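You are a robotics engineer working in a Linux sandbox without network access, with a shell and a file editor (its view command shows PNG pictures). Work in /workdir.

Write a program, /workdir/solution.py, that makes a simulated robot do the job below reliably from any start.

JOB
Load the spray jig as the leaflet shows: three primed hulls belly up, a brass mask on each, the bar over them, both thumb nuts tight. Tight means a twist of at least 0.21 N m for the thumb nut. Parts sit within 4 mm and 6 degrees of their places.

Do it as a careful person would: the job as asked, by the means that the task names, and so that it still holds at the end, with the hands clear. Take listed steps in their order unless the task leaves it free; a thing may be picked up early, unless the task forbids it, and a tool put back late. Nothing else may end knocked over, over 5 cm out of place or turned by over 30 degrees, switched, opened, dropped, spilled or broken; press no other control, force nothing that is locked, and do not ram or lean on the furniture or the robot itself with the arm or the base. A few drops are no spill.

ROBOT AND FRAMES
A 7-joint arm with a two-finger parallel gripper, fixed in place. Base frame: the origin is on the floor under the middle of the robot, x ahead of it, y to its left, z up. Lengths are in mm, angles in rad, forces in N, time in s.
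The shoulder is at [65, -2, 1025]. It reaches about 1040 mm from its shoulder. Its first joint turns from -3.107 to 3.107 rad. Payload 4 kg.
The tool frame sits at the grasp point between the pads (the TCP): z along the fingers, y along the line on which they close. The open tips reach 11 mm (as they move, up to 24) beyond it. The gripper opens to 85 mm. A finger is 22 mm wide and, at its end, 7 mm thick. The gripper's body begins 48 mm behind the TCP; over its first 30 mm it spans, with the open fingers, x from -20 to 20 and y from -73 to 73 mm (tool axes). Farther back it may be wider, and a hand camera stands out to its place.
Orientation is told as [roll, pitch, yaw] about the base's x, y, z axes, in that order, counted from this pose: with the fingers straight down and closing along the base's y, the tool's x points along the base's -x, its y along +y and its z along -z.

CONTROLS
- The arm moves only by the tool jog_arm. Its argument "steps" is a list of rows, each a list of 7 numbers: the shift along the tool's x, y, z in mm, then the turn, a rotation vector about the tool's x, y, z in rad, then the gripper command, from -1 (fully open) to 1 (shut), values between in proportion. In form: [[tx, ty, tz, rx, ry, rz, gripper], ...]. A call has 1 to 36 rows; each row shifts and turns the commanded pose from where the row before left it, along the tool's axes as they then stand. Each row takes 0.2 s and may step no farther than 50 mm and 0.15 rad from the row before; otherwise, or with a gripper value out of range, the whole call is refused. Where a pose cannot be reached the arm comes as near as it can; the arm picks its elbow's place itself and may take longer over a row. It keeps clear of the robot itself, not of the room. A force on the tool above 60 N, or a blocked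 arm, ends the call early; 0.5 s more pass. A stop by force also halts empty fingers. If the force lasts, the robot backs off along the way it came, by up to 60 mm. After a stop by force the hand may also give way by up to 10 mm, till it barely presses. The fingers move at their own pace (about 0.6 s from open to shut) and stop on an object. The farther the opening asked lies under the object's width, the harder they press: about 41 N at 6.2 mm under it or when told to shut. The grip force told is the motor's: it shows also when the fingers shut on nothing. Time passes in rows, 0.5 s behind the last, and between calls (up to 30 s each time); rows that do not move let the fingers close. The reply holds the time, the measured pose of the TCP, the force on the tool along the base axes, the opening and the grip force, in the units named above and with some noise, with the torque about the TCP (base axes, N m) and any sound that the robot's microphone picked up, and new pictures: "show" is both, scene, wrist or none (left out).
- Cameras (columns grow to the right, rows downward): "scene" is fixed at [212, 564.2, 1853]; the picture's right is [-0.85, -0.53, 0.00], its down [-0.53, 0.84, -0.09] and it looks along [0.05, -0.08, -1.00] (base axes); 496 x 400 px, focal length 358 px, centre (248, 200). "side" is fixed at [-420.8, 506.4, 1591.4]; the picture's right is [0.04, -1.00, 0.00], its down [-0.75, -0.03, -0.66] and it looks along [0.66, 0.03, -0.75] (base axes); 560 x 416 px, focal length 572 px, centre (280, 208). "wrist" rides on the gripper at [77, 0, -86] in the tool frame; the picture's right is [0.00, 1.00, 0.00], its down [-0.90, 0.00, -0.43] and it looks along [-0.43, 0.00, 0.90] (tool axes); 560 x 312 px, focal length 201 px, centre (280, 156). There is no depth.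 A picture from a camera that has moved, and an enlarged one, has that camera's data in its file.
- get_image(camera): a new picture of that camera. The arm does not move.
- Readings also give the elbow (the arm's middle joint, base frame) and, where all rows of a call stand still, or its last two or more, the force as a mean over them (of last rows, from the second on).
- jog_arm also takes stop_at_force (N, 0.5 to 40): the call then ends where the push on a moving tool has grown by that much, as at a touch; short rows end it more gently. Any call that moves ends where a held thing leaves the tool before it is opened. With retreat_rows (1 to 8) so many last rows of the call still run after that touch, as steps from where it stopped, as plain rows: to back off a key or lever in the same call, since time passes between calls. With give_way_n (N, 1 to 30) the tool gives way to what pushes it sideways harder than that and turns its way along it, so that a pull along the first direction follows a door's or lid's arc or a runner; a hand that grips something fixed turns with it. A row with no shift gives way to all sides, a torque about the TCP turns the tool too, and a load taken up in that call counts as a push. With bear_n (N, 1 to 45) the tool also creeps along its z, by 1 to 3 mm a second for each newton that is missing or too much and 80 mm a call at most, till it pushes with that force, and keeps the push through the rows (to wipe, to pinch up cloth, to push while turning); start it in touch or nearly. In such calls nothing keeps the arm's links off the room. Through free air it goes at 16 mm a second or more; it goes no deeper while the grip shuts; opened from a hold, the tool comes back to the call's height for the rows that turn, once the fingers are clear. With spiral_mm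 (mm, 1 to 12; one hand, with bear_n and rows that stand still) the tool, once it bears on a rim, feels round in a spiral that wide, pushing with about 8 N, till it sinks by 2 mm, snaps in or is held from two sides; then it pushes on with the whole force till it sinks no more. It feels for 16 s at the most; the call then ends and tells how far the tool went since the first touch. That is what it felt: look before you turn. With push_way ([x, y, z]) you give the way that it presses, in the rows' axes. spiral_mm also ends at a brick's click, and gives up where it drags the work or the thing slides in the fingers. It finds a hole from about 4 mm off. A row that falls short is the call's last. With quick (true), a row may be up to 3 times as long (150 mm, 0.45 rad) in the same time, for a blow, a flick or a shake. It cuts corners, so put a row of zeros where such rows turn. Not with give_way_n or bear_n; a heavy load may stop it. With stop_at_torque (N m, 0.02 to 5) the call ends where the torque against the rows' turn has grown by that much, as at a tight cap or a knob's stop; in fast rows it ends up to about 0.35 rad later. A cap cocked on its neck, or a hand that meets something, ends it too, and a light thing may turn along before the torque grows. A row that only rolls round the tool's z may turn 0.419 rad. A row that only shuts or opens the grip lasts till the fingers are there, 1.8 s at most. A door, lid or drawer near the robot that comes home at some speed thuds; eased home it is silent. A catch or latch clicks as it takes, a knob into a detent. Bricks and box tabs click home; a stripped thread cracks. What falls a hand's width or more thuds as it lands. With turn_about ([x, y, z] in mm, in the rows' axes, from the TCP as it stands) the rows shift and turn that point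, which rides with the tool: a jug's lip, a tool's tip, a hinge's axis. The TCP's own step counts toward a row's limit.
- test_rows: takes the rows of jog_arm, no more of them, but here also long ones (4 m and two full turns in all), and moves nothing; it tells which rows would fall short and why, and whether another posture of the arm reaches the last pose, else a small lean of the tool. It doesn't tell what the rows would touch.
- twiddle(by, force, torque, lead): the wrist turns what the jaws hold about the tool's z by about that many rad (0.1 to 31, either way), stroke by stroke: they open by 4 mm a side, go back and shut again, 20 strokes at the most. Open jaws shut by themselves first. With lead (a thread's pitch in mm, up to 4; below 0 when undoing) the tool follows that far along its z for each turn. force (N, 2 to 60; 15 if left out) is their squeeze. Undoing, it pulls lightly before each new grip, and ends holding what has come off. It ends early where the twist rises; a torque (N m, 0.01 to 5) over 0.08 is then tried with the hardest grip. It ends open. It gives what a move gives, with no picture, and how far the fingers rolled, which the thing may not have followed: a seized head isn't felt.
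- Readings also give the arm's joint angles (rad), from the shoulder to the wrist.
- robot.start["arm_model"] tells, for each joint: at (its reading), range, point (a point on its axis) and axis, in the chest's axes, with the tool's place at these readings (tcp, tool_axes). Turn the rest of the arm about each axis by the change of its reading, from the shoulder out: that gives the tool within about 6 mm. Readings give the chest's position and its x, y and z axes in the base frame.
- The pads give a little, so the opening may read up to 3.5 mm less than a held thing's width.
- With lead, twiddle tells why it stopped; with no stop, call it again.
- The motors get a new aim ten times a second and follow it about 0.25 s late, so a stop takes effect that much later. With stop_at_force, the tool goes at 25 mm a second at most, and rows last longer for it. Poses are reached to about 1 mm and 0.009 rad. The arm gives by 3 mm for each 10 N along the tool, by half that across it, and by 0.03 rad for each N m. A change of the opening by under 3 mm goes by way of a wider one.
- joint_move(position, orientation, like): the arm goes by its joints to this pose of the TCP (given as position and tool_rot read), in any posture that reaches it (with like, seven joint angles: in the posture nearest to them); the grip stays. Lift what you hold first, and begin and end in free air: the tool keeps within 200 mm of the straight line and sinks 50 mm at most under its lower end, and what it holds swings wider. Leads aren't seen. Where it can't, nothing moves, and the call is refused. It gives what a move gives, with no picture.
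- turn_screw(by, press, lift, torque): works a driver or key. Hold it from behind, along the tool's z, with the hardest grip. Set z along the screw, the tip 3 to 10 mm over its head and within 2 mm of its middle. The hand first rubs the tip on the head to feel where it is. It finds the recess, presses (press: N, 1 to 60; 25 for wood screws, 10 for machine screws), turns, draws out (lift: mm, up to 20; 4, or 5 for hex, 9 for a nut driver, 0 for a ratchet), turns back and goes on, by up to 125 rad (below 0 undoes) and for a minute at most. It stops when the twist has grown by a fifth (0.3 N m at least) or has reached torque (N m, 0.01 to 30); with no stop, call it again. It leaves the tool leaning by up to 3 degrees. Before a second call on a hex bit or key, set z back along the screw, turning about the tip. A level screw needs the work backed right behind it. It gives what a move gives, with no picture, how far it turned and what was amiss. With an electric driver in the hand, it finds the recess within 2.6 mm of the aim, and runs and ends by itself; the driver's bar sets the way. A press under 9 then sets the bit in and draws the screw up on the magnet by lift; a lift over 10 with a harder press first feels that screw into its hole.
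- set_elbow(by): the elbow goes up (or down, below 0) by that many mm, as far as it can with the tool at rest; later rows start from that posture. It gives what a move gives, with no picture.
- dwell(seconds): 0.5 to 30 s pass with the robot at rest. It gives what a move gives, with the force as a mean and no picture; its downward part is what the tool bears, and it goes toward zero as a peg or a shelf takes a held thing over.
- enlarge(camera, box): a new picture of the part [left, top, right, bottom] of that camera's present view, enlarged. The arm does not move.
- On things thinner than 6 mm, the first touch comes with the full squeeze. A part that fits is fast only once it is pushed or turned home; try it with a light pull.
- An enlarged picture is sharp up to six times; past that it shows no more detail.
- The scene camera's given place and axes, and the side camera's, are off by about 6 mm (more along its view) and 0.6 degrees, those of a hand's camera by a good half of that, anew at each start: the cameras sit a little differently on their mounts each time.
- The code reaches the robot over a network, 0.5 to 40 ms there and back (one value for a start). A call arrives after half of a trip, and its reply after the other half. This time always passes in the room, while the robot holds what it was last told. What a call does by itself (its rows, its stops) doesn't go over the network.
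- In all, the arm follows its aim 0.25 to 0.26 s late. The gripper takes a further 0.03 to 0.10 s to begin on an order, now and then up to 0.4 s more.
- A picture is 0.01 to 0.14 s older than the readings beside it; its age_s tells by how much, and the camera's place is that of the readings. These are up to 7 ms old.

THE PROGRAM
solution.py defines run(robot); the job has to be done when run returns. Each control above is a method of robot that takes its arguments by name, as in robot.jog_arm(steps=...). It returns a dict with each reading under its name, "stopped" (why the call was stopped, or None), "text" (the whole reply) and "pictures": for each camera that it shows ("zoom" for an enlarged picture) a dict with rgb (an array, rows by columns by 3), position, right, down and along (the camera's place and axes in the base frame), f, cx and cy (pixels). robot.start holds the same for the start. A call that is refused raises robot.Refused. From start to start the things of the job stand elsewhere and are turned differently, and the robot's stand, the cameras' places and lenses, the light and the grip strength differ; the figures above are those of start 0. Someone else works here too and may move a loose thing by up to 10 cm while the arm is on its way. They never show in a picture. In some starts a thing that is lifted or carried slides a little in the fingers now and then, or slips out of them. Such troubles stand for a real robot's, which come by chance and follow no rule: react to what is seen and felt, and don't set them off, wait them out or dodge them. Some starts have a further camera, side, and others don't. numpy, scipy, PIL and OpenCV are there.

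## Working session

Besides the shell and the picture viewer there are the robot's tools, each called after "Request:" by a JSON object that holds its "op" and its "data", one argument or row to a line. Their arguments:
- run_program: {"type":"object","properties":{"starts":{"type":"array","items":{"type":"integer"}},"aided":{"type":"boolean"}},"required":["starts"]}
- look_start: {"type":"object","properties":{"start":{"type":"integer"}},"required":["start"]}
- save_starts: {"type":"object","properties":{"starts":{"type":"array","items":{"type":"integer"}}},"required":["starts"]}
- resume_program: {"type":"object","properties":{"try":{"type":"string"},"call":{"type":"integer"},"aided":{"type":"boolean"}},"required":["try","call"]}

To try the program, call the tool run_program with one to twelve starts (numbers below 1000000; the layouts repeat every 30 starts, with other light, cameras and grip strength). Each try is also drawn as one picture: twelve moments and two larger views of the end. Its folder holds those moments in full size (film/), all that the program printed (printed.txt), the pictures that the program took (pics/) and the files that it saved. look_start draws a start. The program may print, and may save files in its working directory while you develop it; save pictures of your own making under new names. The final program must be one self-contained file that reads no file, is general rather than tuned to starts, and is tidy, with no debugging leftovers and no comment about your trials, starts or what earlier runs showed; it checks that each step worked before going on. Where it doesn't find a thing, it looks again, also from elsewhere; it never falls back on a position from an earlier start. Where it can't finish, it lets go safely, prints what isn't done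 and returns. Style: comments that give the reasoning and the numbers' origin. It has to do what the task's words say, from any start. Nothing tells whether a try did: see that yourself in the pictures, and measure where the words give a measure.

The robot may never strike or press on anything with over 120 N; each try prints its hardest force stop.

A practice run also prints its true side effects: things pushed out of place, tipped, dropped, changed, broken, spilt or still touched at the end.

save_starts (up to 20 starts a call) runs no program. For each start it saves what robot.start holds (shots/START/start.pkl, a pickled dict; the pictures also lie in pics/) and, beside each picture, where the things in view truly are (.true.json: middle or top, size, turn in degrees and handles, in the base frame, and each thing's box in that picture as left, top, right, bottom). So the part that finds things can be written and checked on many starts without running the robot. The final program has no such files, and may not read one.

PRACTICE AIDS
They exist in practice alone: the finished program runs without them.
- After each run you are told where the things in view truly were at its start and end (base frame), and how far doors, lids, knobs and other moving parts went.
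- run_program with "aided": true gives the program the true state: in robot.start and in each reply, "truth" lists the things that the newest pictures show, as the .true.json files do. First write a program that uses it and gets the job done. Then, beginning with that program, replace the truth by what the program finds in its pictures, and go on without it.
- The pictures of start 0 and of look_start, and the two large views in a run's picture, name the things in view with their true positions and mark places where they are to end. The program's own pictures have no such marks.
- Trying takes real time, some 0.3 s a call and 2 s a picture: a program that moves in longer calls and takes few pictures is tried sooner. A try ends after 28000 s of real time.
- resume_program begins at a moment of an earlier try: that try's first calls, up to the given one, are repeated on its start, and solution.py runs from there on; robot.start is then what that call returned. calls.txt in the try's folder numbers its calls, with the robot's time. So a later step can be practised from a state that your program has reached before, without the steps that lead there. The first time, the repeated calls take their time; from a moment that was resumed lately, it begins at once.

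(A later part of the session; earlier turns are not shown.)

View /workdir/tmp/a.png

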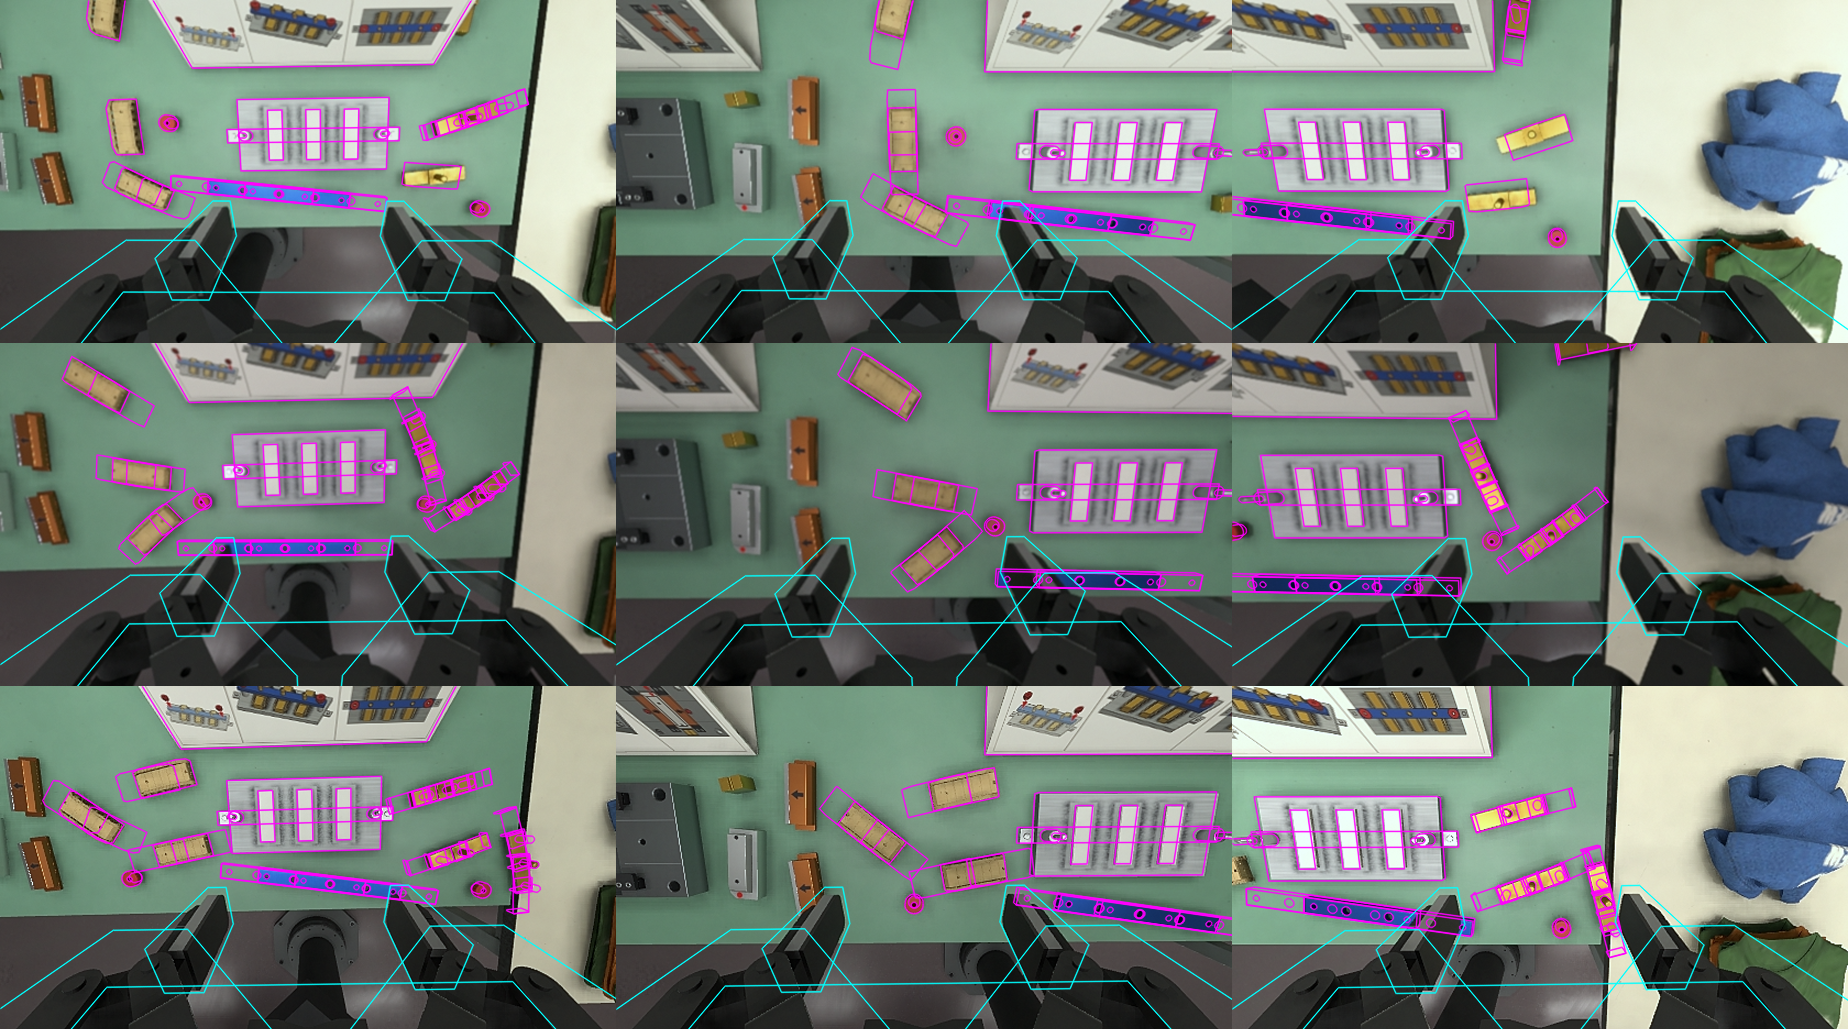

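```bash
cd /workdir && ls dev tmp runs | head -100 && cat dev/a_geom.py
```

```text
dev:
a_geom.py
b_vision.py
base0.py
build.sh
c_arm.py
d_job.py
fit0.py
lib.py
truth.py
z_dev.py

runs:
003_start0
004_start0
005_start0
006_start0
007_start0
008_start1
008_start13
008_start2
008_start21
008_start7
008_start9

tmp:
a.png
col.py
grid.py
j1.pkl
j1.py
j2.pkl
j2.py
j3.py
jigs.pkl
lg.py
m0.png
m1.png
mont.py
ov.py
reach.py
sj.py
tr.py
"""Load the spray jig: three hulls, three masks, the clamp bar, two thumb nuts.

The fixed cameras only say roughly where the jig is. Everything exact comes from
the wrist camera, which is first calibrated on the jig: outlines of simple solid
models are fitted to the edges in its pictures. Each part is measured where it
lies, again in the fingers just above its seat, and once more after release.

Units: mm, rad, N. A pose is a 4 x 4 matrix in the base frame. The jig's frame
lies on the bench under the middle of its plate, x toward the leaflet.
"""
import itertools

import cv2
import numpy as np
from scipy.ndimage import gaussian_filter1d, map_coordinates
from scipy.optimize import least_squares
from scipy.spatial import ConvexHull, cKDTree
from scipy.spatial.transform import Rotation


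class Trouble(Exception):
    """A step did not work; the text says what was seen or felt."""


# ---------------------------------------------------------------- poses

def pose(x=0.0, y=0.0, z=0.0, yaw=0.0):
    c, s = np.cos(yaw), np.sin(yaw)
    return np.array([[c, -s, 0, x], [s, c, 0, y], [0, 0, 1, z], [0, 0, 0, 1.0]])


def motion(change):
    """The pose of a shift (first three numbers) and a rotation vector."""
    out = pose(*change[:3])
    out[:3, :3] = Rotation.from_rotvec(change[3:6]).as_matrix()
    return out


def change_between(a, b):
    """Shift and rotation vector that lead from pose a to pose b, in a's axes."""
    step = inverse(a) @ b
    return np.r_[step[:3, 3], Rotation.from_matrix(step[:3, :3]).as_rotvec()]


def inverse(frame):
    return np.linalg.inv(frame)


def carry(frame, points):
    return np.asarray(points, float) @ frame[:3, :3].T + frame[:3, 3]


def raised(frame, height):
    return pose(z=height) @ frame


def heading(frame):
    return np.arctan2(frame[1, 0], frame[0, 0])


def tilt(frame):
    return np.arccos(np.clip(frame[2, 2], -1, 1))


def apart(a, b):
    """Level distance between two poses."""
    return np.linalg.norm(a[:2, 3] - b[:2, 3])


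def wrap(angle, period=2 * np.pi):
    return (angle + period / 2) % period - period / 2


def unit(angle):
    return np.array([np.cos(angle), np.sin(angle), 0.0])


FINGERS_DOWN = np.diag([1.0, -1.0, -1.0, 1.0])


def hand_pose(point, yaw, lean=0.0):
    """Fingers down, camera on the side `yaw`; a lean points the fingers that way."""
    return pose(*point, yaw) @ FINGERS_DOWN @ motion([0, 0, 0, 0, lean, 0])


# ---------------------------------------------------------------- models
# All sizes were measured with the wrist camera, by fitting these same outlines
# to enlarged pictures from several sides; the jig's heights also by touch.

def box(x0, x1, y0, y1, z0, z1):
    return np.array(list(itertools.product((x0, x1), (y0, y1), (z0, z1))), float)


def ring(x, y, radius, z):
    angles = np.linspace(0, 2 * np.pi, 24, endpoint=False)
    return np.c_[x + radius * np.cos(angles), y + radius * np.sin(angles), np.full(24, z)]


def post(x, y, radius, z0, z1, chamfer=0.0):
    return np.r_[ring(x, y, radius, z0), ring(x, y, radius, z1 - chamfer),
                 ring(x, y, radius - chamfer, z1)]


def prism(profile, half_width):
    return np.array([(x, y, z) for x, z in profile for y in (-half_width, half_width)], float)


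class Shape:
    """A thing as convex solids, and the edges by which it is measured.

    `tone` names the picture measure that falls across the solids' outline; only
    the outline above `lowest` is used, as shadows blur the foot of some things.
    `marks` are flat outlines (corners, tone, +1 if the tone is higher inside).
    """

    def __init__(self, solids, tone=None, lowest=-1.0, marks=()):
        self.solids, self.tone, self.lowest, self.marks = solids, tone, lowest, marks
        self.corners = np.concatenate(solids)
        self.size = np.ptp(self.corners, axis=0)
        self.skin = np.concatenate([self._skin(solid) for solid in solids])

    def _skin(self, solid):
        """Points that cover a solid's faces, closely enough to judge clearance."""
        spacing = max(3.0, self.size.max() / 60)
        points = []
        for a, b, c in solid[ConvexHull(solid).simplices]:
            u, v = np.meshgrid(*(np.linspace(0, 1, int(np.linalg.norm(e - a) / spacing) + 2)
                                 for e in (b, c)))
            keep = u + v <= 1.001
            points.append(a + np.outer(u[keep], b - a) + np.outer(v[keep], c - a))
        points = np.concatenate(points)
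        return points[np.unique(np.round(points / spacing * 1.5), axis=0, return_index=True)[1]]


PLATE_TOP, PAD_TOP, POST_TOP, STUD_TOP = 12.0, 17.0, 33.0, 53.4
PAD_YS, STUD_YS = (-66.0, 0.0, 66.0), (-116.0, 116.0)
JIG = Shape(
    [box(-62.2, 62.2, -131.2, 131.2, 0, PLATE_TOP), box(-12, 12, -155, 155, 0, 4)]
    + [post(0, y, 9, PLATE_TOP, POST_TOP) for y in STUD_YS]
    + [post(0, y, 4, POST_TOP, STUD_TOP, 1) for y in STUD_YS],
    tone="not green", lowest=PLATE_TOP - 0.1,
    # A pad's white face ends at the foot of its chamfer.
    marks=[(box(-43.1, 43.1, y - 12.5, y + 12.5, 16.4, 16.4), "light", 1) for y in PAD_YS])

# The hull lies belly up, its nose toward +x. The two screw holes in its belly
# tell the nose from the tail.
BELLY = 14.0
HULL_HOLES = np.array([[25.4, 0, BELLY], [-43.7, 0, BELLY]])
HULL = Shape([prism([(-49, 0), (48.7, 0), (47.2, 9.8), (32, 18.1), (-34, 18.1), (-47.8, 12.1)], 20.3)],
             tone="warm")

MASK = Shape([box(-53.4, 53.4, -13.4, 13.4, 13, 14.7), box(-53.4, -51.6, -13.4, 13.4, 0, 14.7),
              box(51.6, 53.4, -13.4, 13.4, 0, 14.7), box(-13, 13, -13.3, 13.3, 14.7, 20),
              post(0, 0, 5.8, 20, 43.3, 2)], tone="warm")

# The bar's sides are nearly black, so it is measured by its top face alone.
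BAR = Shape([box(-131, 131, -13, 13, 0, 10)],
            marks=[(box(-131, 131, -13, 13, 10, 10), "blue", 1)]
            + [(ring(x, 0, 7.0, 10), "blue", -1) for x in PAD_YS]
            + [(ring(x, 0, 4.55, 10), "blue", -1) for x in STUD_YS])

NUT = Shape([post(0, 0, 8.8, 0, 7.5), post(0, 0, 13.9, 7.5, 18, 0.5)], tone="red",
            marks=[(ring(0, 0, 4.2, 18), "light", -1)])

# The leaflet's frame lies at the middle of its foot; it leans away from the jig.
LEAFLET = Shape([prism([(0, 0), (170, 265), (193, 0)], 210)], tone="not green")

SHAPES = {"hull": HULL, "mask": MASK, "bar": BAR, "nut": NUT}


def tip_reach(opening):
    """How far the fingertips stand beyond the TCP.

    They swing on 57 mm links, which gives the stated 11 mm open and 24 mm shut.
    """
    return np.sqrt(57.15 ** 2 - (opening / 2 - 5.4) ** 2) - 32.5


def hand_solids(opening):
    """What the hand hides from its camera, in the tool frame, a little too large."""
    tip, half = tip_reach(opening), opening / 2
    solids = [box(-22, 22, -50, 50, -70, -48)]
    for side in (-1, 1):
        finger = np.r_[box(-12, 12, half - 0.7, half + 8.5, tip + 1, tip + 1),
                       box(-12, 12, half - 0.7, half + 15, tip - 38, tip - 38)]
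        links = np.r_[box(-18, 18, half, half + 26, tip - 35, tip - 50),
                      box(-20, 20, 5, 75, -60, -60)]
        solids += [finger * [1, side, 1], links * [1, side, 1]]
    return solids


def hand_balls(opening):
    """The hand, camera and wrist as balls (x, y, z, radius) in the tool frame."""
    tip, half = tip_reach(opening), opening / 2
    balls = [(77, 0, -92, 32), (45, 0, -115, 28), (0, 0, -90, 42), (0, 0, -130, 45),
             (0, 0, -180, 52), (0, 0, -230, 56), (0, 0, -290, 70)]
    for side in (-1, 1):
        for x, back in itertools.product((-8, -2.7, 2.7, 8), (3, 9, 16, 23, 30)):
            balls.append((x, side * (half + 3.5 + back / 12), tip - back, 3.5 + back / 12))
        balls += [(0, side * (half + 11), tip - 46, 15), (0, side * (half / 2 + 30), -45, 20),
                  (0, side * 48, -68, 24)]
    return np.array(balls, float)
```

```bash
cd /workdir && cat dev/b_vision.py
```

```text
# ---------------------------------------------------------------- pictures

BENCH_GREEN = np.array([0.77, 1.0, 0.85])  # the bench's red : green : blue in neutral light

# Hue (degrees) and saturation ranges after white balance. Typical values: bench
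# 140 / 0.23, primer 40 / 0.4, brass 43 / 0.68, bar 218 / 0.75, nut 3 / 0.7. The
# next station's orange slides, at hue 24, fall between the classes.
COLOURS = {"bench": (100, 180, 0.10, 0.50), "hull": (30, 58, 0.26, 0.58),
           "mask": (33, 60, 0.56, 1.01), "bar": (205, 235, 0.42, 1.01),
           "nut": (-20, 14, 0.45, 1.01)}

# The least fall of a tone, per pixel, that counts as an edge; it is above the grain.
LEAST_EDGE = {"not green": 0.004, "warm": 0.007, "red": 0.015, "blue": 4.0, "light": 3.0}


class Camera:
    """A camera's departures from its given data: mount error and colour cast."""

    def __init__(self):
        self.mount = np.zeros(6)
        self.gains = np.ones(3, np.float32)

    def balance(self, rgb):
        """Set the white balance from the bench, the one large green thing in view."""
        hue, sat, value = cv2.split(cv2.cvtColor(rgb.astype(np.float32) / 255, cv2.COLOR_RGB2HSV))
        green = (hue > 90) & (hue < 180) & (sat > 0.13) & (sat < 0.4) & (value > 0.3) & (value < 0.97)
        if green.mean() > 0.03:
            seen = np.median(rgb[green], axis=0)
            self.gains = (BENCH_GREEN * seen[1] / seen).astype(np.float32)


class View:
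    """One picture with its camera; `hand` is (tool pose, opening) for the wrist camera."""

    def __init__(self, picture, camera, hand=None):
        self.camera = camera
        self.rgb = picture["rgb"].astype(np.float32) * camera.gains
        self.given = pose(*picture["position"])
        axes = np.array([picture["right"], picture["down"], picture["along"]], float).T
        self.given[:3, :3] = Rotation.from_matrix(axes).as_matrix()
        self.f = picture["f"]
        # The given centre counts from the picture's corner, arrays from a pixel's middle.
        self.centre = np.array([picture["cx"], picture["cy"]]) - 0.5
        self.hsv = cv2.cvtColor(cv2.GaussianBlur(self.rgb, (0, 0), 0.6) / 255, cv2.COLOR_RGB2HSV)
        self.tones = {}
        self.hand = hand
        self.clear = np.ones(self.rgb.shape[:2], bool)
        if hand is not None:
            self.clear = ~self.cover([carry(hand[0], s) for s in hand_solids(hand[1])])

    def frame(self, mount=None):
        return self.given @ motion(self.camera.mount if mount is None else mount)

    def project(self, points, mount=None):
        local = carry(inverse(self.frame(mount)), points)
        return self.f * local[..., :2] / np.maximum(local[..., 2:], 1.0) + self.centre

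    def scale(self, point):
        """Pixels per mm at a point."""
        return self.f / max(carry(inverse(self.frame()), point)[2], 1.0)

    def cover(self, solids):
        """The pixels that these solids (base frame) would fill."""
        image = np.zeros(self.rgb.shape[:2], np.uint8)
        for solid in solids:
            corners = np.clip(self.project(solid), -2e4, 2e4).astype(np.float32)
            cv2.fillConvexPoly(image, np.round(cv2.convexHull(corners) * 4).astype(np.int32), 1, shift=2)
        return image > 0

    def sample(self, image, pixels, outside=0.0):
        return map_coordinates(image.astype(np.float32), [pixels[..., 1], pixels[..., 0]],
                               order=1, cval=outside)

    def colour(self, name):
        low, high, least, most = COLOURS[name]
        hue, sat, value = cv2.split(self.hsv)
        return ((hue - low) % 360 < high - low) & (sat > least) & (sat < most) & (value > 0.1)

    def tone(self, name):
        """A measure that tells a thing from its background.

        Ratios of colours are used where they will do, as shadows leave them alone.
        """
        if name not in self.tones:
            r, g, b = cv2.split(self.rgb)
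            total = r + g + b + 20
            self.tones[name] = {"not green": ((r + b) / 2 - g) / total, "warm": (r - b) / total,
                                "red": (r - g) / total, "blue": b - r, "light": total / 3}[name]
        return self.tones[name]


# ---------------------------------------------------------------- fitting outlines

def trace(view, corners, frame, spacing):
    """Points along a convex solid's outline (its own axes) and outward normals (picture)."""
    pixels = view.project(carry(frame, corners))
    order = cv2.convexHull(pixels.astype(np.float32), returnPoints=False)[:, 0]
    order = np.r_[order, order[0]]
    sides = np.diff(pixels[order], axis=0)
    lengths = np.linalg.norm(sides, axis=1) + 1e-9
    ends = np.r_[0, np.cumsum(lengths)]
    along = np.arange(spacing / 2, ends[-1], max(spacing, ends[-1] / 1500))
    side = np.searchsorted(ends, along) - 1
    share = ((along - ends[side]) / lengths[side])[:, None]
    points = corners[order[side]] * (1 - share) + corners[order[side + 1]] * share
    normals = sides[side][:, ::-1] * [1, -1] / lengths[side, None]
    outward = np.sign(((pixels[order[side]] - pixels.mean(0)) * normals).sum(1))
    return points, normals * outward[:, None]


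def visible_edges(view, shape, frame):
    """The shape's edges that this view should show: (points, normals, tone, sign)."""
    spacing = np.clip(1.5 * view.scale(frame[:3, 3]), 2.5, 7.0)
    solids = [carry(frame, solid) for solid in shape.solids]
    edges = []
    if shape.tone:
        for k, solid in enumerate(shape.solids):
            points, normals = trace(view, solid, frame, spacing)
            beside = view.project(carry(frame, points)) + 1.5 * normals
            covered = view.sample(view.cover(solids[:k] + solids[k + 1:]), beside) > 0.2
            keep = ~covered & (points[:, 2] > shape.lowest)
            edges.append((points[keep], normals[keep], shape.tone, 1))
    for corners, tone, sign in shape.marks:
        edges.append((*trace(view, corners, frame, spacing), tone, sign))
    shown = []
    for points, normals, tone, sign in edges:
        pixels = view.project(carry(frame, points))
        keep = np.all([view.sample(view.clear, pixels + k * normals) > 0.99 for k in (-3, 0, 3)], axis=0)
        if keep.any():
            shown.append((points[keep], normals[keep], tone, sign))
    return shown


def find_edges(view, pixels, normals, tone, sign, reach):
    """How far along each normal the tone falls most steeply, and whether it does."""
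    offsets = np.arange(-reach - 2, reach + 2.01, 0.5)
    line = pixels[:, None] + normals[:, None] * offsets[:, None]
    across = (normals[:, ::-1] * [1, -1])[:, None]
    profile = np.mean([map_coordinates(view.tone(tone), (line + k * across).T[::-1], order=1,
                                       mode="nearest").T for k in (-1, 0, 1)], axis=0)
    fall = -2 * sign * gaussian_filter1d(profile, 1.6, axis=1, order=1)
    fall *= view.sample(view.clear, line) > 0.99
    peaks = (fall[:, 1:-1] >= fall[:, :-2]) & (fall[:, 1:-1] >= fall[:, 2:])
    nearness = np.exp(-0.5 * (offsets[1:-1] / (reach + 0.5)) ** 2)
    best = np.argmax(fall[:, 1:-1] * peaks * nearness, axis=1) + 1
    rows = np.arange(len(best))
    before, peak, after = fall[rows, best - 1], fall[rows, best], fall[rows, best + 1]
    between = np.clip((before - after) / np.minimum(before - 2 * peak + after, -1e-9), -1, 1)
    return offsets[best] + 0.25 * between, peaks[rows, best - 1] & (peak > LEAST_EDGE[tone])


ON_A_LEVEL, ANY_WAY = (0, 1, 5), (0, 1, 2, 3, 4, 5)


def fit(views, shape, frame, free=ON_A_LEVEL, reaches=(8, 4, 2, 1, 1), calibrate=False):
    """Move a shape until its edges lie on the pictures' edges.

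    `free` lists the shifts and turns allowed (base axes, or the columns of a 6 x n
    matrix), `reaches` how far (mm) each round looks for an edge. With `calibrate`
    the camera's mount is found too. Returns the pose and the share of its edges
    that were found within 0.7 mm, or one pixel if that is more.
    """
    ways = np.eye(6)[:, list(free)] if np.ndim(free) == 1 else free
    count, camera = ways.shape[1], views[0].camera
    units = np.array([1, 1, 1, 0.01, 0.01, 0.01])  # 0.01 rad moves an edge about as far as 1 mm
    agreement = 0.0

    def moved(x):
        centre = pose(*frame[:3, 3])
        return centre @ motion(ways @ x[:count] * units) @ inverse(centre) @ frame

    def mount(x):
        return camera.mount + (x[count:] * units if calibrate else 0)

    for reach in reaches:
        matches, expected = [], 0
        for view in views:
            scale = view.scale(frame[:3, 3])
            found = []
            for points, normals, tone, sign in visible_edges(view, shape, frame):
                pixels = view.project(carry(frame, points))
                offsets, good = find_edges(view, pixels, normals, tone, sign, max(2.0, reach * scale))
                found.append(np.c_[points, normals, pixels + normals * offsets[:, None]][good])
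                expected += len(points)
            if found:
                matches.append((view, np.concatenate(found), max(0.7 * scale, 1.0)))
        if sum(len(m[1]) for m in matches) < 12:
            return frame, 0.0

        def misses(x):
            each = [((view.project(carry(moved(x), m[:, :3]), mount(x)) - m[:, 5:]) * m[:, 3:5]).sum(1)
                    / slack for view, m, slack in matches]
            return np.concatenate(each + [0.05 * x])  # what the edges leave open stays put

        result = least_squares(misses, np.zeros(count + 6 * calibrate), loss="cauchy",
                               f_scale=0.5 * reach, max_nfev=8)
        frame, camera.mount = moved(result.x), mount(result.x)
        agreement = np.sum(np.abs(result.fun[:-len(result.x)]) < 1) / expected
    return frame, agreement


# ---------------------------------------------------------------- finding things roughly

class Plan:
    """A square grid on a level plane, to redraw pictures as seen from straight above."""

    def __init__(self, frame, half_x, half_y, cell):
        self.frame, self.cell = frame, cell
        x, y = np.meshgrid(np.arange(-half_x, half_x, cell), np.arange(-half_y, half_y, cell))
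        self.points = carry(frame, np.stack([x, y, 0 * x], axis=-1))

    def draw(self, view, image, height=0.0):
        return view.sample(image * view.clear, view.project(self.points + [0, 0, height]))

    def mean_over(self, image, yaw, boxes, without=()):
        """At each cell, the image's mean over these (y, length, width) boxes, turned by yaw."""
        span = max(np.hypot(length / 2, abs(y) + width / 2) for y, length, width in boxes)
        steps = np.arange(-int(span / self.cell) - 1, int(span / self.cell) + 2) * self.cell
        x, y = np.meshgrid(steps, steps)
        u, v = x * np.cos(yaw) + y * np.sin(yaw), y * np.cos(yaw) - x * np.sin(yaw)
        kernel = np.zeros(x.shape, np.float32)
        for value, group in ((1, boxes), (0, without)):
            for middle, length, width in group:
                kernel[(abs(u) <= length / 2) & (abs(v - middle) <= width / 2)] = value
        return cv2.filter2D(image, -1, kernel / kernel.sum(), borderType=cv2.BORDER_CONSTANT)

    def peaks(self, scores, yaws, least, spacing):
        """The best (score, pose) pairs of a stack of score maps, one map per yaw."""
        best, which, found = np.max(scores, axis=0), np.argmax(scores, axis=0), []
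        while best.max() > least and len(found) < 8:
            cell = np.unravel_index(best.argmax(), best.shape)
            point = self.points[cell]
            found.append((best[cell], pose(*point, heading(self.frame) + yaws[which[cell]])))
            best[np.linalg.norm(self.points - point, axis=-1) < spacing] = -1
        return found


def spot_jig(view, bench_z):
    """(score, pose) of the likeliest grey plate with three white pads on green, or None."""
    plan = Plan(pose(400, 300, bench_z), 700, 800, 4.0)
    green = plan.draw(view, view.colour("bench"), PLATE_TOP)
    grey = plan.draw(view, (view.hsv[..., 1] < 0.2) & ~view.colour("bench"), PLATE_TOP)
    light = plan.draw(view, np.log(view.tone("light")), PAD_TOP)
    yaws, scores = np.radians(np.arange(0, 180, 4)), []
    for yaw in yaws:
        plate = plan.mean_over(grey, yaw, [(0, 116, 254)])
        around = plan.mean_over(green, yaw, [(0, 164, 302)], [(0, 134, 272)])
        # A pad is about 0.35 lighter, in log units, than the sprayed plate around it.
        pad = (plan.mean_over(light, yaw, [(0, 80, 20)])
               - plan.mean_over(light, yaw, [(0, 104, 60)], [(0, 90, 30)]))
        pads = []
        for y in PAD_YS:
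            dx, dy = np.array([-np.sin(yaw), np.cos(yaw)]) * y / plan.cell
            pads.append(cv2.warpAffine(pad, np.array([[1, 0, -dx], [0, 1, -dy]]), pad.shape[::-1]))
        scores.append(plate * around * np.clip(np.min(pads, axis=0) / 0.3, 0, 1.2))
    found = plan.peaks(scores, yaws, 0.3, 1e4)
    if not found:
        return None
    score, frame = found[0]
    if frame[:2, 0] @ frame[:2, 3] < 0:  # the leaflet stands on the side away from the robot
        frame = frame @ pose(yaw=np.pi)
    return score, frame


def spot_parts(view, kind, plan):
    """Rough poses of patches that have this part's colour and footprint."""
    length, width, _ = SHAPES[kind].size
    patch = plan.draw(view, view.colour(kind), 12.0)  # the coloured faces are 10 to 18 mm up
    if patch.sum() * plan.cell ** 2 < 0.3 * length * width:
        return []
    yaws = [0.0] if kind == "nut" else np.radians(np.arange(0, 180, 3 if kind == "bar" else 7.5))
    scores = [plan.mean_over(patch, yaw, [(0, length - 6, width - 6)])
              - 0.8 * plan.mean_over(patch, yaw, [(0, length + 22, width + 22)], [(0, length + 4, width + 4)])
              for yaw in yaws]
    return [frame for _, frame in plan.peaks(scores, yaws, 0.4, max(width, 0.3 * length))]


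def colour_share(view, kind, frame):
    """How much of a part's picture has its colour, and how much of it is in view."""
    shape = SHAPES[kind]
    inside = view.cover([carry(frame, solid) for solid in shape.solids]) & view.clear
    shown = view.sample(view.clear, view.project(carry(frame, shape.skin))).mean()
    return (view.colour(kind)[inside].mean() if inside.any() else 0.0), shown


def nose_evidence(view, frame):
    """How much darker the belly is at the screw holes than it would be end for end."""
    def darkness(frame):
        total = 0.0
        for x, y, z in HULL_HOLES:
            hole, around = (view.sample(view.tone("light"), view.project(carry(frame, points)), np.nan)
                            for points in (np.r_[ring(x, y, 0.8, z), ring(x, y, 1.6, z)], ring(x, y, 4.0, z)))
            if not np.isnan(np.r_[hole, around]).any():
                total += 1 - np.percentile(hole, 30) / np.median(around)
        return total
    return darkness(frame) - darkness(frame @ pose(yaw=np.pi))
```

```bash
cd /workdir && cat dev/c_arm.py dev/d_job.py dev/z_dev.py dev/build.sh dev/lib.py dev/truth.py tmp/ov.py
```

```text
# ---------------------------------------------------------------- the arm

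FULL_OPENING = 85.0


def hand_angles(frame):
    """A hand pose's yaw, as in hand_pose, and what is left of its turn (tool axes)."""
    yaw = np.arctan2(frame[0, 1], -frame[1, 1])
    return yaw, change_between(hand_pose(frame[:3, 3], yaw), frame)[3:]


class Arm:
    """Moves in base-frame poses.

    Rows add to the robot's commanded pose, which the sticky joints follow only to
    about 1 mm, so that pose is kept here as `aim`, apart from the measured `pose`.
    """

    def __init__(self, robot):
        self.robot = robot
        self.note(robot.start)
        self.aim = self.pose.copy()
        self.grip = 1 - 2 * min(self.width, FULL_OPENING) / FULL_OPENING
        model = robot.start["arm_model"]
        joints = np.array(model["point"])
        self.base = joints[0] + robot.start["chest position"]
        self.base[2] += joints[1, 2] - joints[0, 2]
        self.span = np.linalg.norm(joints[3] - joints[1]) + np.linalg.norm(joints[5] - joints[3])
        self.hand_length = np.linalg.norm(model["tcp"] - joints[5])

    def note(self, reply):
        self.reply = reply
        self.pose = pose(*reply["position"])
        self.pose[:3, :3] = Rotation.from_euler("xyz", reply["tool_rot"]).as_matrix() * [-1, 1, -1]
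        self.width = reply["width"]
        self.roll = reply["joint angles"][6]
        return reply

    def bearing(self, frame):
        return np.arctan2(*(frame[:2, 3] - self.base[:2])[::-1])

    def distance(self, frame):
        return np.linalg.norm(frame[:2, 3] - self.base[:2])

    def spare_reach(self, frame):
        """How much farther the wrist could go than this hand pose needs."""
        return self.span - np.linalg.norm(frame[:3, 3] - self.hand_length * frame[:3, 2] - self.base)

    def roll_at(self, frame):
        """The last joint's angle at a hand pose: it makes up the yaw the shoulder doesn't give."""
        return wrap(self.roll + hand_angles(frame)[0] - self.bearing(frame)
                    - hand_angles(self.aim)[0] + self.bearing(self.aim))

    def path(self, goals, step):
        """Poses one row apart through these goals, turning the way the last joint allows."""
        poses, roll = [self.aim], self.roll
        for goal in goals:
            start = poses[-1]
            (yaw0, lean0), (yaw1, lean1) = hand_angles(start), hand_angles(goal)
            swing = wrap(self.bearing(goal) - self.bearing(start))
            turn = wrap(yaw1 - yaw0)
            if abs(roll + turn - swing) > np.pi and abs(turn) > 0.3:
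                turn -= np.copysign(2 * np.pi, roll + turn - swing)
            roll += turn - swing
            shift = goal[:3, 3] - start[:3, 3]
            # 0.14 rad keeps under the 0.15 that a row may turn.
            count = int(max(np.linalg.norm(shift) / step,
                            (abs(turn) + np.linalg.norm(lean1 - lean0)) / 0.14)) + 1
            for share in np.arange(1, count + 1) / count:
                poses.append(hand_pose(start[:3, 3] + share * shift, yaw0 + share * turn)
                             @ motion(np.r_[0, 0, 0, lean0 + share * (lean1 - lean0)]))
        return poses

    def rows(self, poses):
        return [[*map(float, change_between(a, b)), float(self.grip)] for a, b in zip(poses, poses[1:])]

    def can_follow(self, poses):
        """Ask the robot whether it reaches every pose; a long path is thinned to 36 rows."""
        picks = np.unique(np.linspace(0, len(poses) - 1, 37).round().astype(int))
        try:
            reply = self.robot.test_rows(steps=self.rows([poses[k] for k in picks]))
        except self.robot.Refused:
            return False
        return not reply.get("would fall short")

    def follow(self, poses, **options):
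        """Run a path. Returns why the robot stopped, or None if it arrived."""
        for first in range(0, len(poses) - 1, 36):
            part = poses[first:first + 37]
            stopped = self.note(self.robot.jog_arm(steps=self.rows(part), **options))["stopped"]
            self.aim = part[-1]
            miss = change_between(self.aim, self.pose)
            if stopped:
                # The command now lies on the path, as far along as the tool got.
                fine = [a @ motion(share * change_between(a, b))
                        for a, b in zip(part, part[1:]) for share in np.linspace(0, 1, 21)]
                self.aim = min(fine, key=lambda p: np.linalg.norm(
                    change_between(p, self.pose) * [1, 1, 1, 100, 100, 100]))
                miss = change_between(self.aim, self.pose)
            if np.linalg.norm(miss[:3]) > 5 or np.linalg.norm(miss[3:]) > 0.03:
                self.aim = self.pose.copy()
                return stopped or "the arm fell short"
            if stopped:
                return stopped
        return None

    def move(self, goal, step=35.0, **options):
        return self.follow(self.path([goal], step), **options)

    def shift(self, vector, step=35.0, **options):
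        return self.move(pose(*vector) @ self.aim, step, **options)

    def open_to(self, opening):
        """Set the fingers' opening; 0 shuts them with the full squeeze."""
        self.grip = 1 - 2 * opening / FULL_OPENING
        self.note(self.robot.jog_arm(steps=[[0, 0, 0, 0, 0, 0, float(self.grip)]]))


# ---------------------------------------------------------------- the job

USUAL_BENCH_HEIGHT = 740.0  # only where the first fit begins; calibration measures it


class Job:
    def __init__(self, robot):
        self.robot, self.arm = robot, Arm(robot)
        self.cameras = {name: Camera() for name in robot.start["pictures"]}
        self.wrist = self.cameras["wrist"]
        self.jig = self.leaflet = None

    # ------------------------------------------------------------ looking

    def look(self, at=None, margin=12.0, balance=False):
        """A wrist picture, enlarged around the points `at` if they are given."""
        hand = (self.arm.pose, self.arm.width)
        if at is None:
            picture = self.robot.get_image(camera="wrist")["pictures"]["wrist"]
            if balance:
                self.wrist.balance(picture["rgb"])
            return View(picture, self.wrist, hand)
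        start = self.robot.start["pictures"]["wrist"]
        whole = View(start, self.wrist)
        whole.given = self.arm.pose @ inverse(self.start_pose) @ whole.given
        pixels = whole.project(at)
        size = np.array(start["rgb"].shape[1::-1], float)
        border = margin * whole.scale(np.mean(at, axis=0))
        low, high = np.clip([pixels.min(0) - border, pixels.max(0) + border], 0, size)
        # Past six times an enlargement shows nothing new.
        half = size / 2 * max(np.max((high - low) / size), 1 / 5.5)
        middle = np.clip((low + high) / 2, half, size - half)
        if half[0] > 0.45 * size[0]:
            return self.look()
        window = [int(round(v)) for v in np.r_[middle - half, middle + half]]
        return View(self.robot.enlarge(camera="wrist", box=window)["pictures"]["zoom"], self.wrist, hand)

    def over_jig(self, x, y, z, yaw=0.0, lean=0.0):
        return hand_pose(carry(self.jig, [x, y, z]), heading(self.jig) + yaw, lean)

    def find_jig(self):
        self.start_pose = self.arm.pose
        pictures = self.robot.start["pictures"]
        for name in ("side", "scene"):
            if name in pictures:
                self.cameras[name].balance(pictures[name]["rgb"])
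                found = spot_jig(View(pictures[name], self.cameras[name]), USUAL_BENCH_HEIGHT)
                if found and found[0] > 0.6:
                    self.jig = found[1]
                    return

    def calibrate(self):
        arm = self.arm
        arm.open_to(FULL_OPENING)
        print(arm.move(self.over_jig(-60, 0, 300, 0, 0.3)), arm.reply["joint angles"])
        arm.note(self.robot.set_elbow(by=200)); print(arm.reply["text"])
        view = self.look(balance=True)
        self.jig, agreement = fit([view], JIG, spot_jig(view, USUAL_BENCH_HEIGHT)[1], reaches=(12, 6, 3, 2))
        print("jig", pp(self.jig), agreement)
        for y in (300, -280):
            print(arm.move(self.over_jig(-30, y, 240, 0, 0.3)), arm.reply["joint angles"])
            self.look()
        views = []
        for place in ((0, -60, 85, -1.7), (-25, 0, 125, 0), (0, 60, 85, 1.7), (-10, 0, 95, 0, 0.65), (-30, 0, 80, 0)):
            print(arm.move(self.over_jig(*place)), arm.reply["joint angles"], arm.roll_at(self.over_jig(0,0,100,0)))
            views.append(self.look(carry(self.jig, JIG.solids[0])))
        self.jig, agreement = fit(views, JIG, self.jig, (0, 1, 2, 5), (10, 5, 2.5, 1, 1, 1), calibrate=True)
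        print("jig", pp(self.jig), agreement, self.wrist.mount * [1, 1, 1, 1000, 1000, 1000])
        arm.open_to(0)
        arm.move(self.over_jig(0, 0, 55))
        arm.move(self.over_jig(0, 0, 30), 2, stop_at_force=3)
        arm.note(self.robot.dwell(seconds=0.5))
        print("touch", arm.pose[2, 3] - tip_reach(0) - PAD_TOP, arm.reply["ft_force"])
        arm.move(self.over_jig(0, 0, 100))


def run(robot):
    job = Job(robot)
    job.find_jig()
    job.calibrate()


# ======== development logging
import pickle, time, traceback
def pp(T): return f"({T[0,3]:.1f},{T[1,3]:.1f},{T[2,3]:.1f} yaw {np.degrees(heading(T)):.1f} tilt {np.degrees(tilt(T)):.1f})"
class Logged:
    def __init__(s, r): s._r = r; s.start = r.start; s.Refused = r.Refused; s.calls = []
    def __getattr__(s, name):
        def call(**k):
            try: out = getattr(s._r, name)(**k)
            except s.Refused as e:
                s.calls.append((name, k, ('refused', str(e)))); raise
            rec = dict(out); rec['pictures'] = {n: {a: b for a, b in p.items() if a != 'rgb'} for n, p in out.get('pictures', {}).items()}
            s.calls.append((name, k, rec)); return out
        return call
_run = run
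def run(robot):
    r = Logged(robot); t = time.process_time()
    try: _run(r)
    except Exception: traceback.print_exc(); print(traceback.format_exc())
    finally:
        pickle.dump((robot.start, r.calls), open('log.pkl', 'wb')); print('cpu', round(time.process_time() - t))
cd /workdir
if [ "$1" = final ]; then cat dev/a_geom.py dev/b_vision.py dev/c_arm.py dev/d_job.py > solution.py
else cat dev/a_geom.py dev/b_vision.py dev/c_arm.py dev/d_job.py $1 dev/z_dev.py > solution.py; fi
python3 -c "import ast;ast.parse(open('solution.py').read())"
exec(open('/workdir/dev/a_geom.py').read()+open('/workdir/dev/b_vision.py').read())
import pickle,json,glob,sys,time
def overlay(v,items,sc=1,hand=True,text=''):
    im=cv2.resize(np.clip(v.rgb[...,::-1],0,255).astype(np.uint8),None,fx=sc,fy=sc,interpolation=cv2.INTER_CUBIC if sc>=1 else cv2.INTER_AREA)
    def poly(P,c):
        h=cv2.convexHull(np.clip((v.project(P)+.5)*sc-.5,-1e4,1e4).astype(np.float32)); cv2.polylines(im,[(h*16).astype(np.int32)],True,c,1,cv2.LINE_AA,4)
    for sh,T in items:
        for P in list(sh.solids)+[m[0] for m in sh.marks]: poly(carry(T,P),(255,0,255))
    if hand and v.hand is not None:
        for P in hand_solids(v.hand[1]): poly(carry(v.hand[0],P),(255,255,0))
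    cv2.putText(im,text,(3,14),0,0.5,(0,255,255),1)
    return im
def sheet(ims,cols,name='/workdir/tmp/a.png'):
    H=max(i.shape[0] for i in ims);W=max(i.shape[1] for i in ims)
    M=np.zeros(((len(ims)+cols-1)//cols*H,cols*W,3),np.uint8)
    for k,i in enumerate(ims): M[k//cols*H:k//cols*H+i.shape[0],k%cols*W:k%cols*W+i.shape[1]]=i
    cv2.imwrite(name,M)
def pp(T): return f"({T[0,3]:.1f},{T[1,3]:.1f},{T[2,3]:.1f} yaw {np.degrees(heading(T)):.1f} tilt {np.degrees(tilt(T)):.1f})"
exec(open('/workdir/dev/c_arm.py').read())
def load(run,cam=None):
    """wrist views of a run: list of (call number, View, truth)"""
    d=f'/workdir/runs/{run}'; start,calls=pickle.load(open(d+'/log.pkl','rb')); cam=cam or Camera(); out=[]; last=start
    files=sorted(glob.glob(d+'/pics/*_wrist.png')+glob.glob(d+'/pics/*_zoom.png'),key=lambda f:int(f.split('/')[-1].split('_')[0]))[1:]
    k=0
    for i,(name,args,r) in enumerate(calls):
        if isinstance(r,tuple): continue
        if 'position' in r and 'tool_rot' in r: last=r
        for n,p in r['pictures'].items():
            if n not in('wrist','zoom'): continue
            if k>=len(files): break
            p=dict(p,rgb=cv2.imread(files[k])[...,::-1].copy()); k+=1
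            if args.get('camera')!='wrist': continue
            if not out and not hasattr(cam,'set'): cam.balance(p['rgb'])
            T=pose(*last['position']); T[:3,:3]=Rotation.from_euler('xyz',last['tool_rot']).as_matrix()*[-1,1,-1]
            out.append((i+1,View(p,cam,(T,last['width'])),r.get('truth')))
    return out
import json,glob,numpy as np
def truth(i):
    T={}
    for f in glob.glob(f'/workdir/shots/{i}/pics/*.true.json'):
        for t in json.load(open(f))['things']: T[(t['name'],tuple(t['centre']))]=t
    return list(T.values())
import sys; sys.path.insert(0,'dev')
from lib import *
from truth import truth
ims=[]; LV=[]
for st in (1,2,7,9,13,21):
    L=load(f'008_start{st}'); V=[l[1] for l in L]
    J=spot_jig(V[0],740)[1]; J,_=fit(V[:1],JIG,J,reaches=(12,6,3,2))
    J,a=fit([V[3],V[4],V[5],V[7]],JIG,J,(0,1,5),(10,5,2.5,1,1,1),calibrate=True)
    print(st,pp(J),round(a,2),(V[0].camera.mount*[1,1,1,1e3,1e3,1e3]).round(2))
    Lf,a=fit(V[:3],LEAFLET,J@pose(117),reaches=(20,10,5,3)); print('  leaflet',pp(inverse(J)@Lf),round(a,2))
    plan=Plan(J@pose(40),280,560,2.5); T=truth(st)
    for vi,v in enumerate(V[:3]):
        items=[(LEAFLET,Lf),(JIG,J)]; o=[]
        for kind in SHAPES:
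            for f in spot_parts(v,kind,plan):
                g,a=fit([v],SHAPES[kind],f,reaches=(10,5,3)); cs,sh=colour_share(v,kind,g)
                d=min([np.linalg.norm(g[:2,3]-t['centre'][:2]) for t in T if t['name'].endswith(kind)])
                o.append(f"{kind[0]} e{d:.1f} a{a:.2f} c{cs:.2f} s{sh:.1f}"); items.append((SHAPES[kind],g))
        print('  ',vi,' | '.join(o))
        if st in(2,9,21): ims.append(overlay(v,items,1.1))
sheet(ims,3)
```

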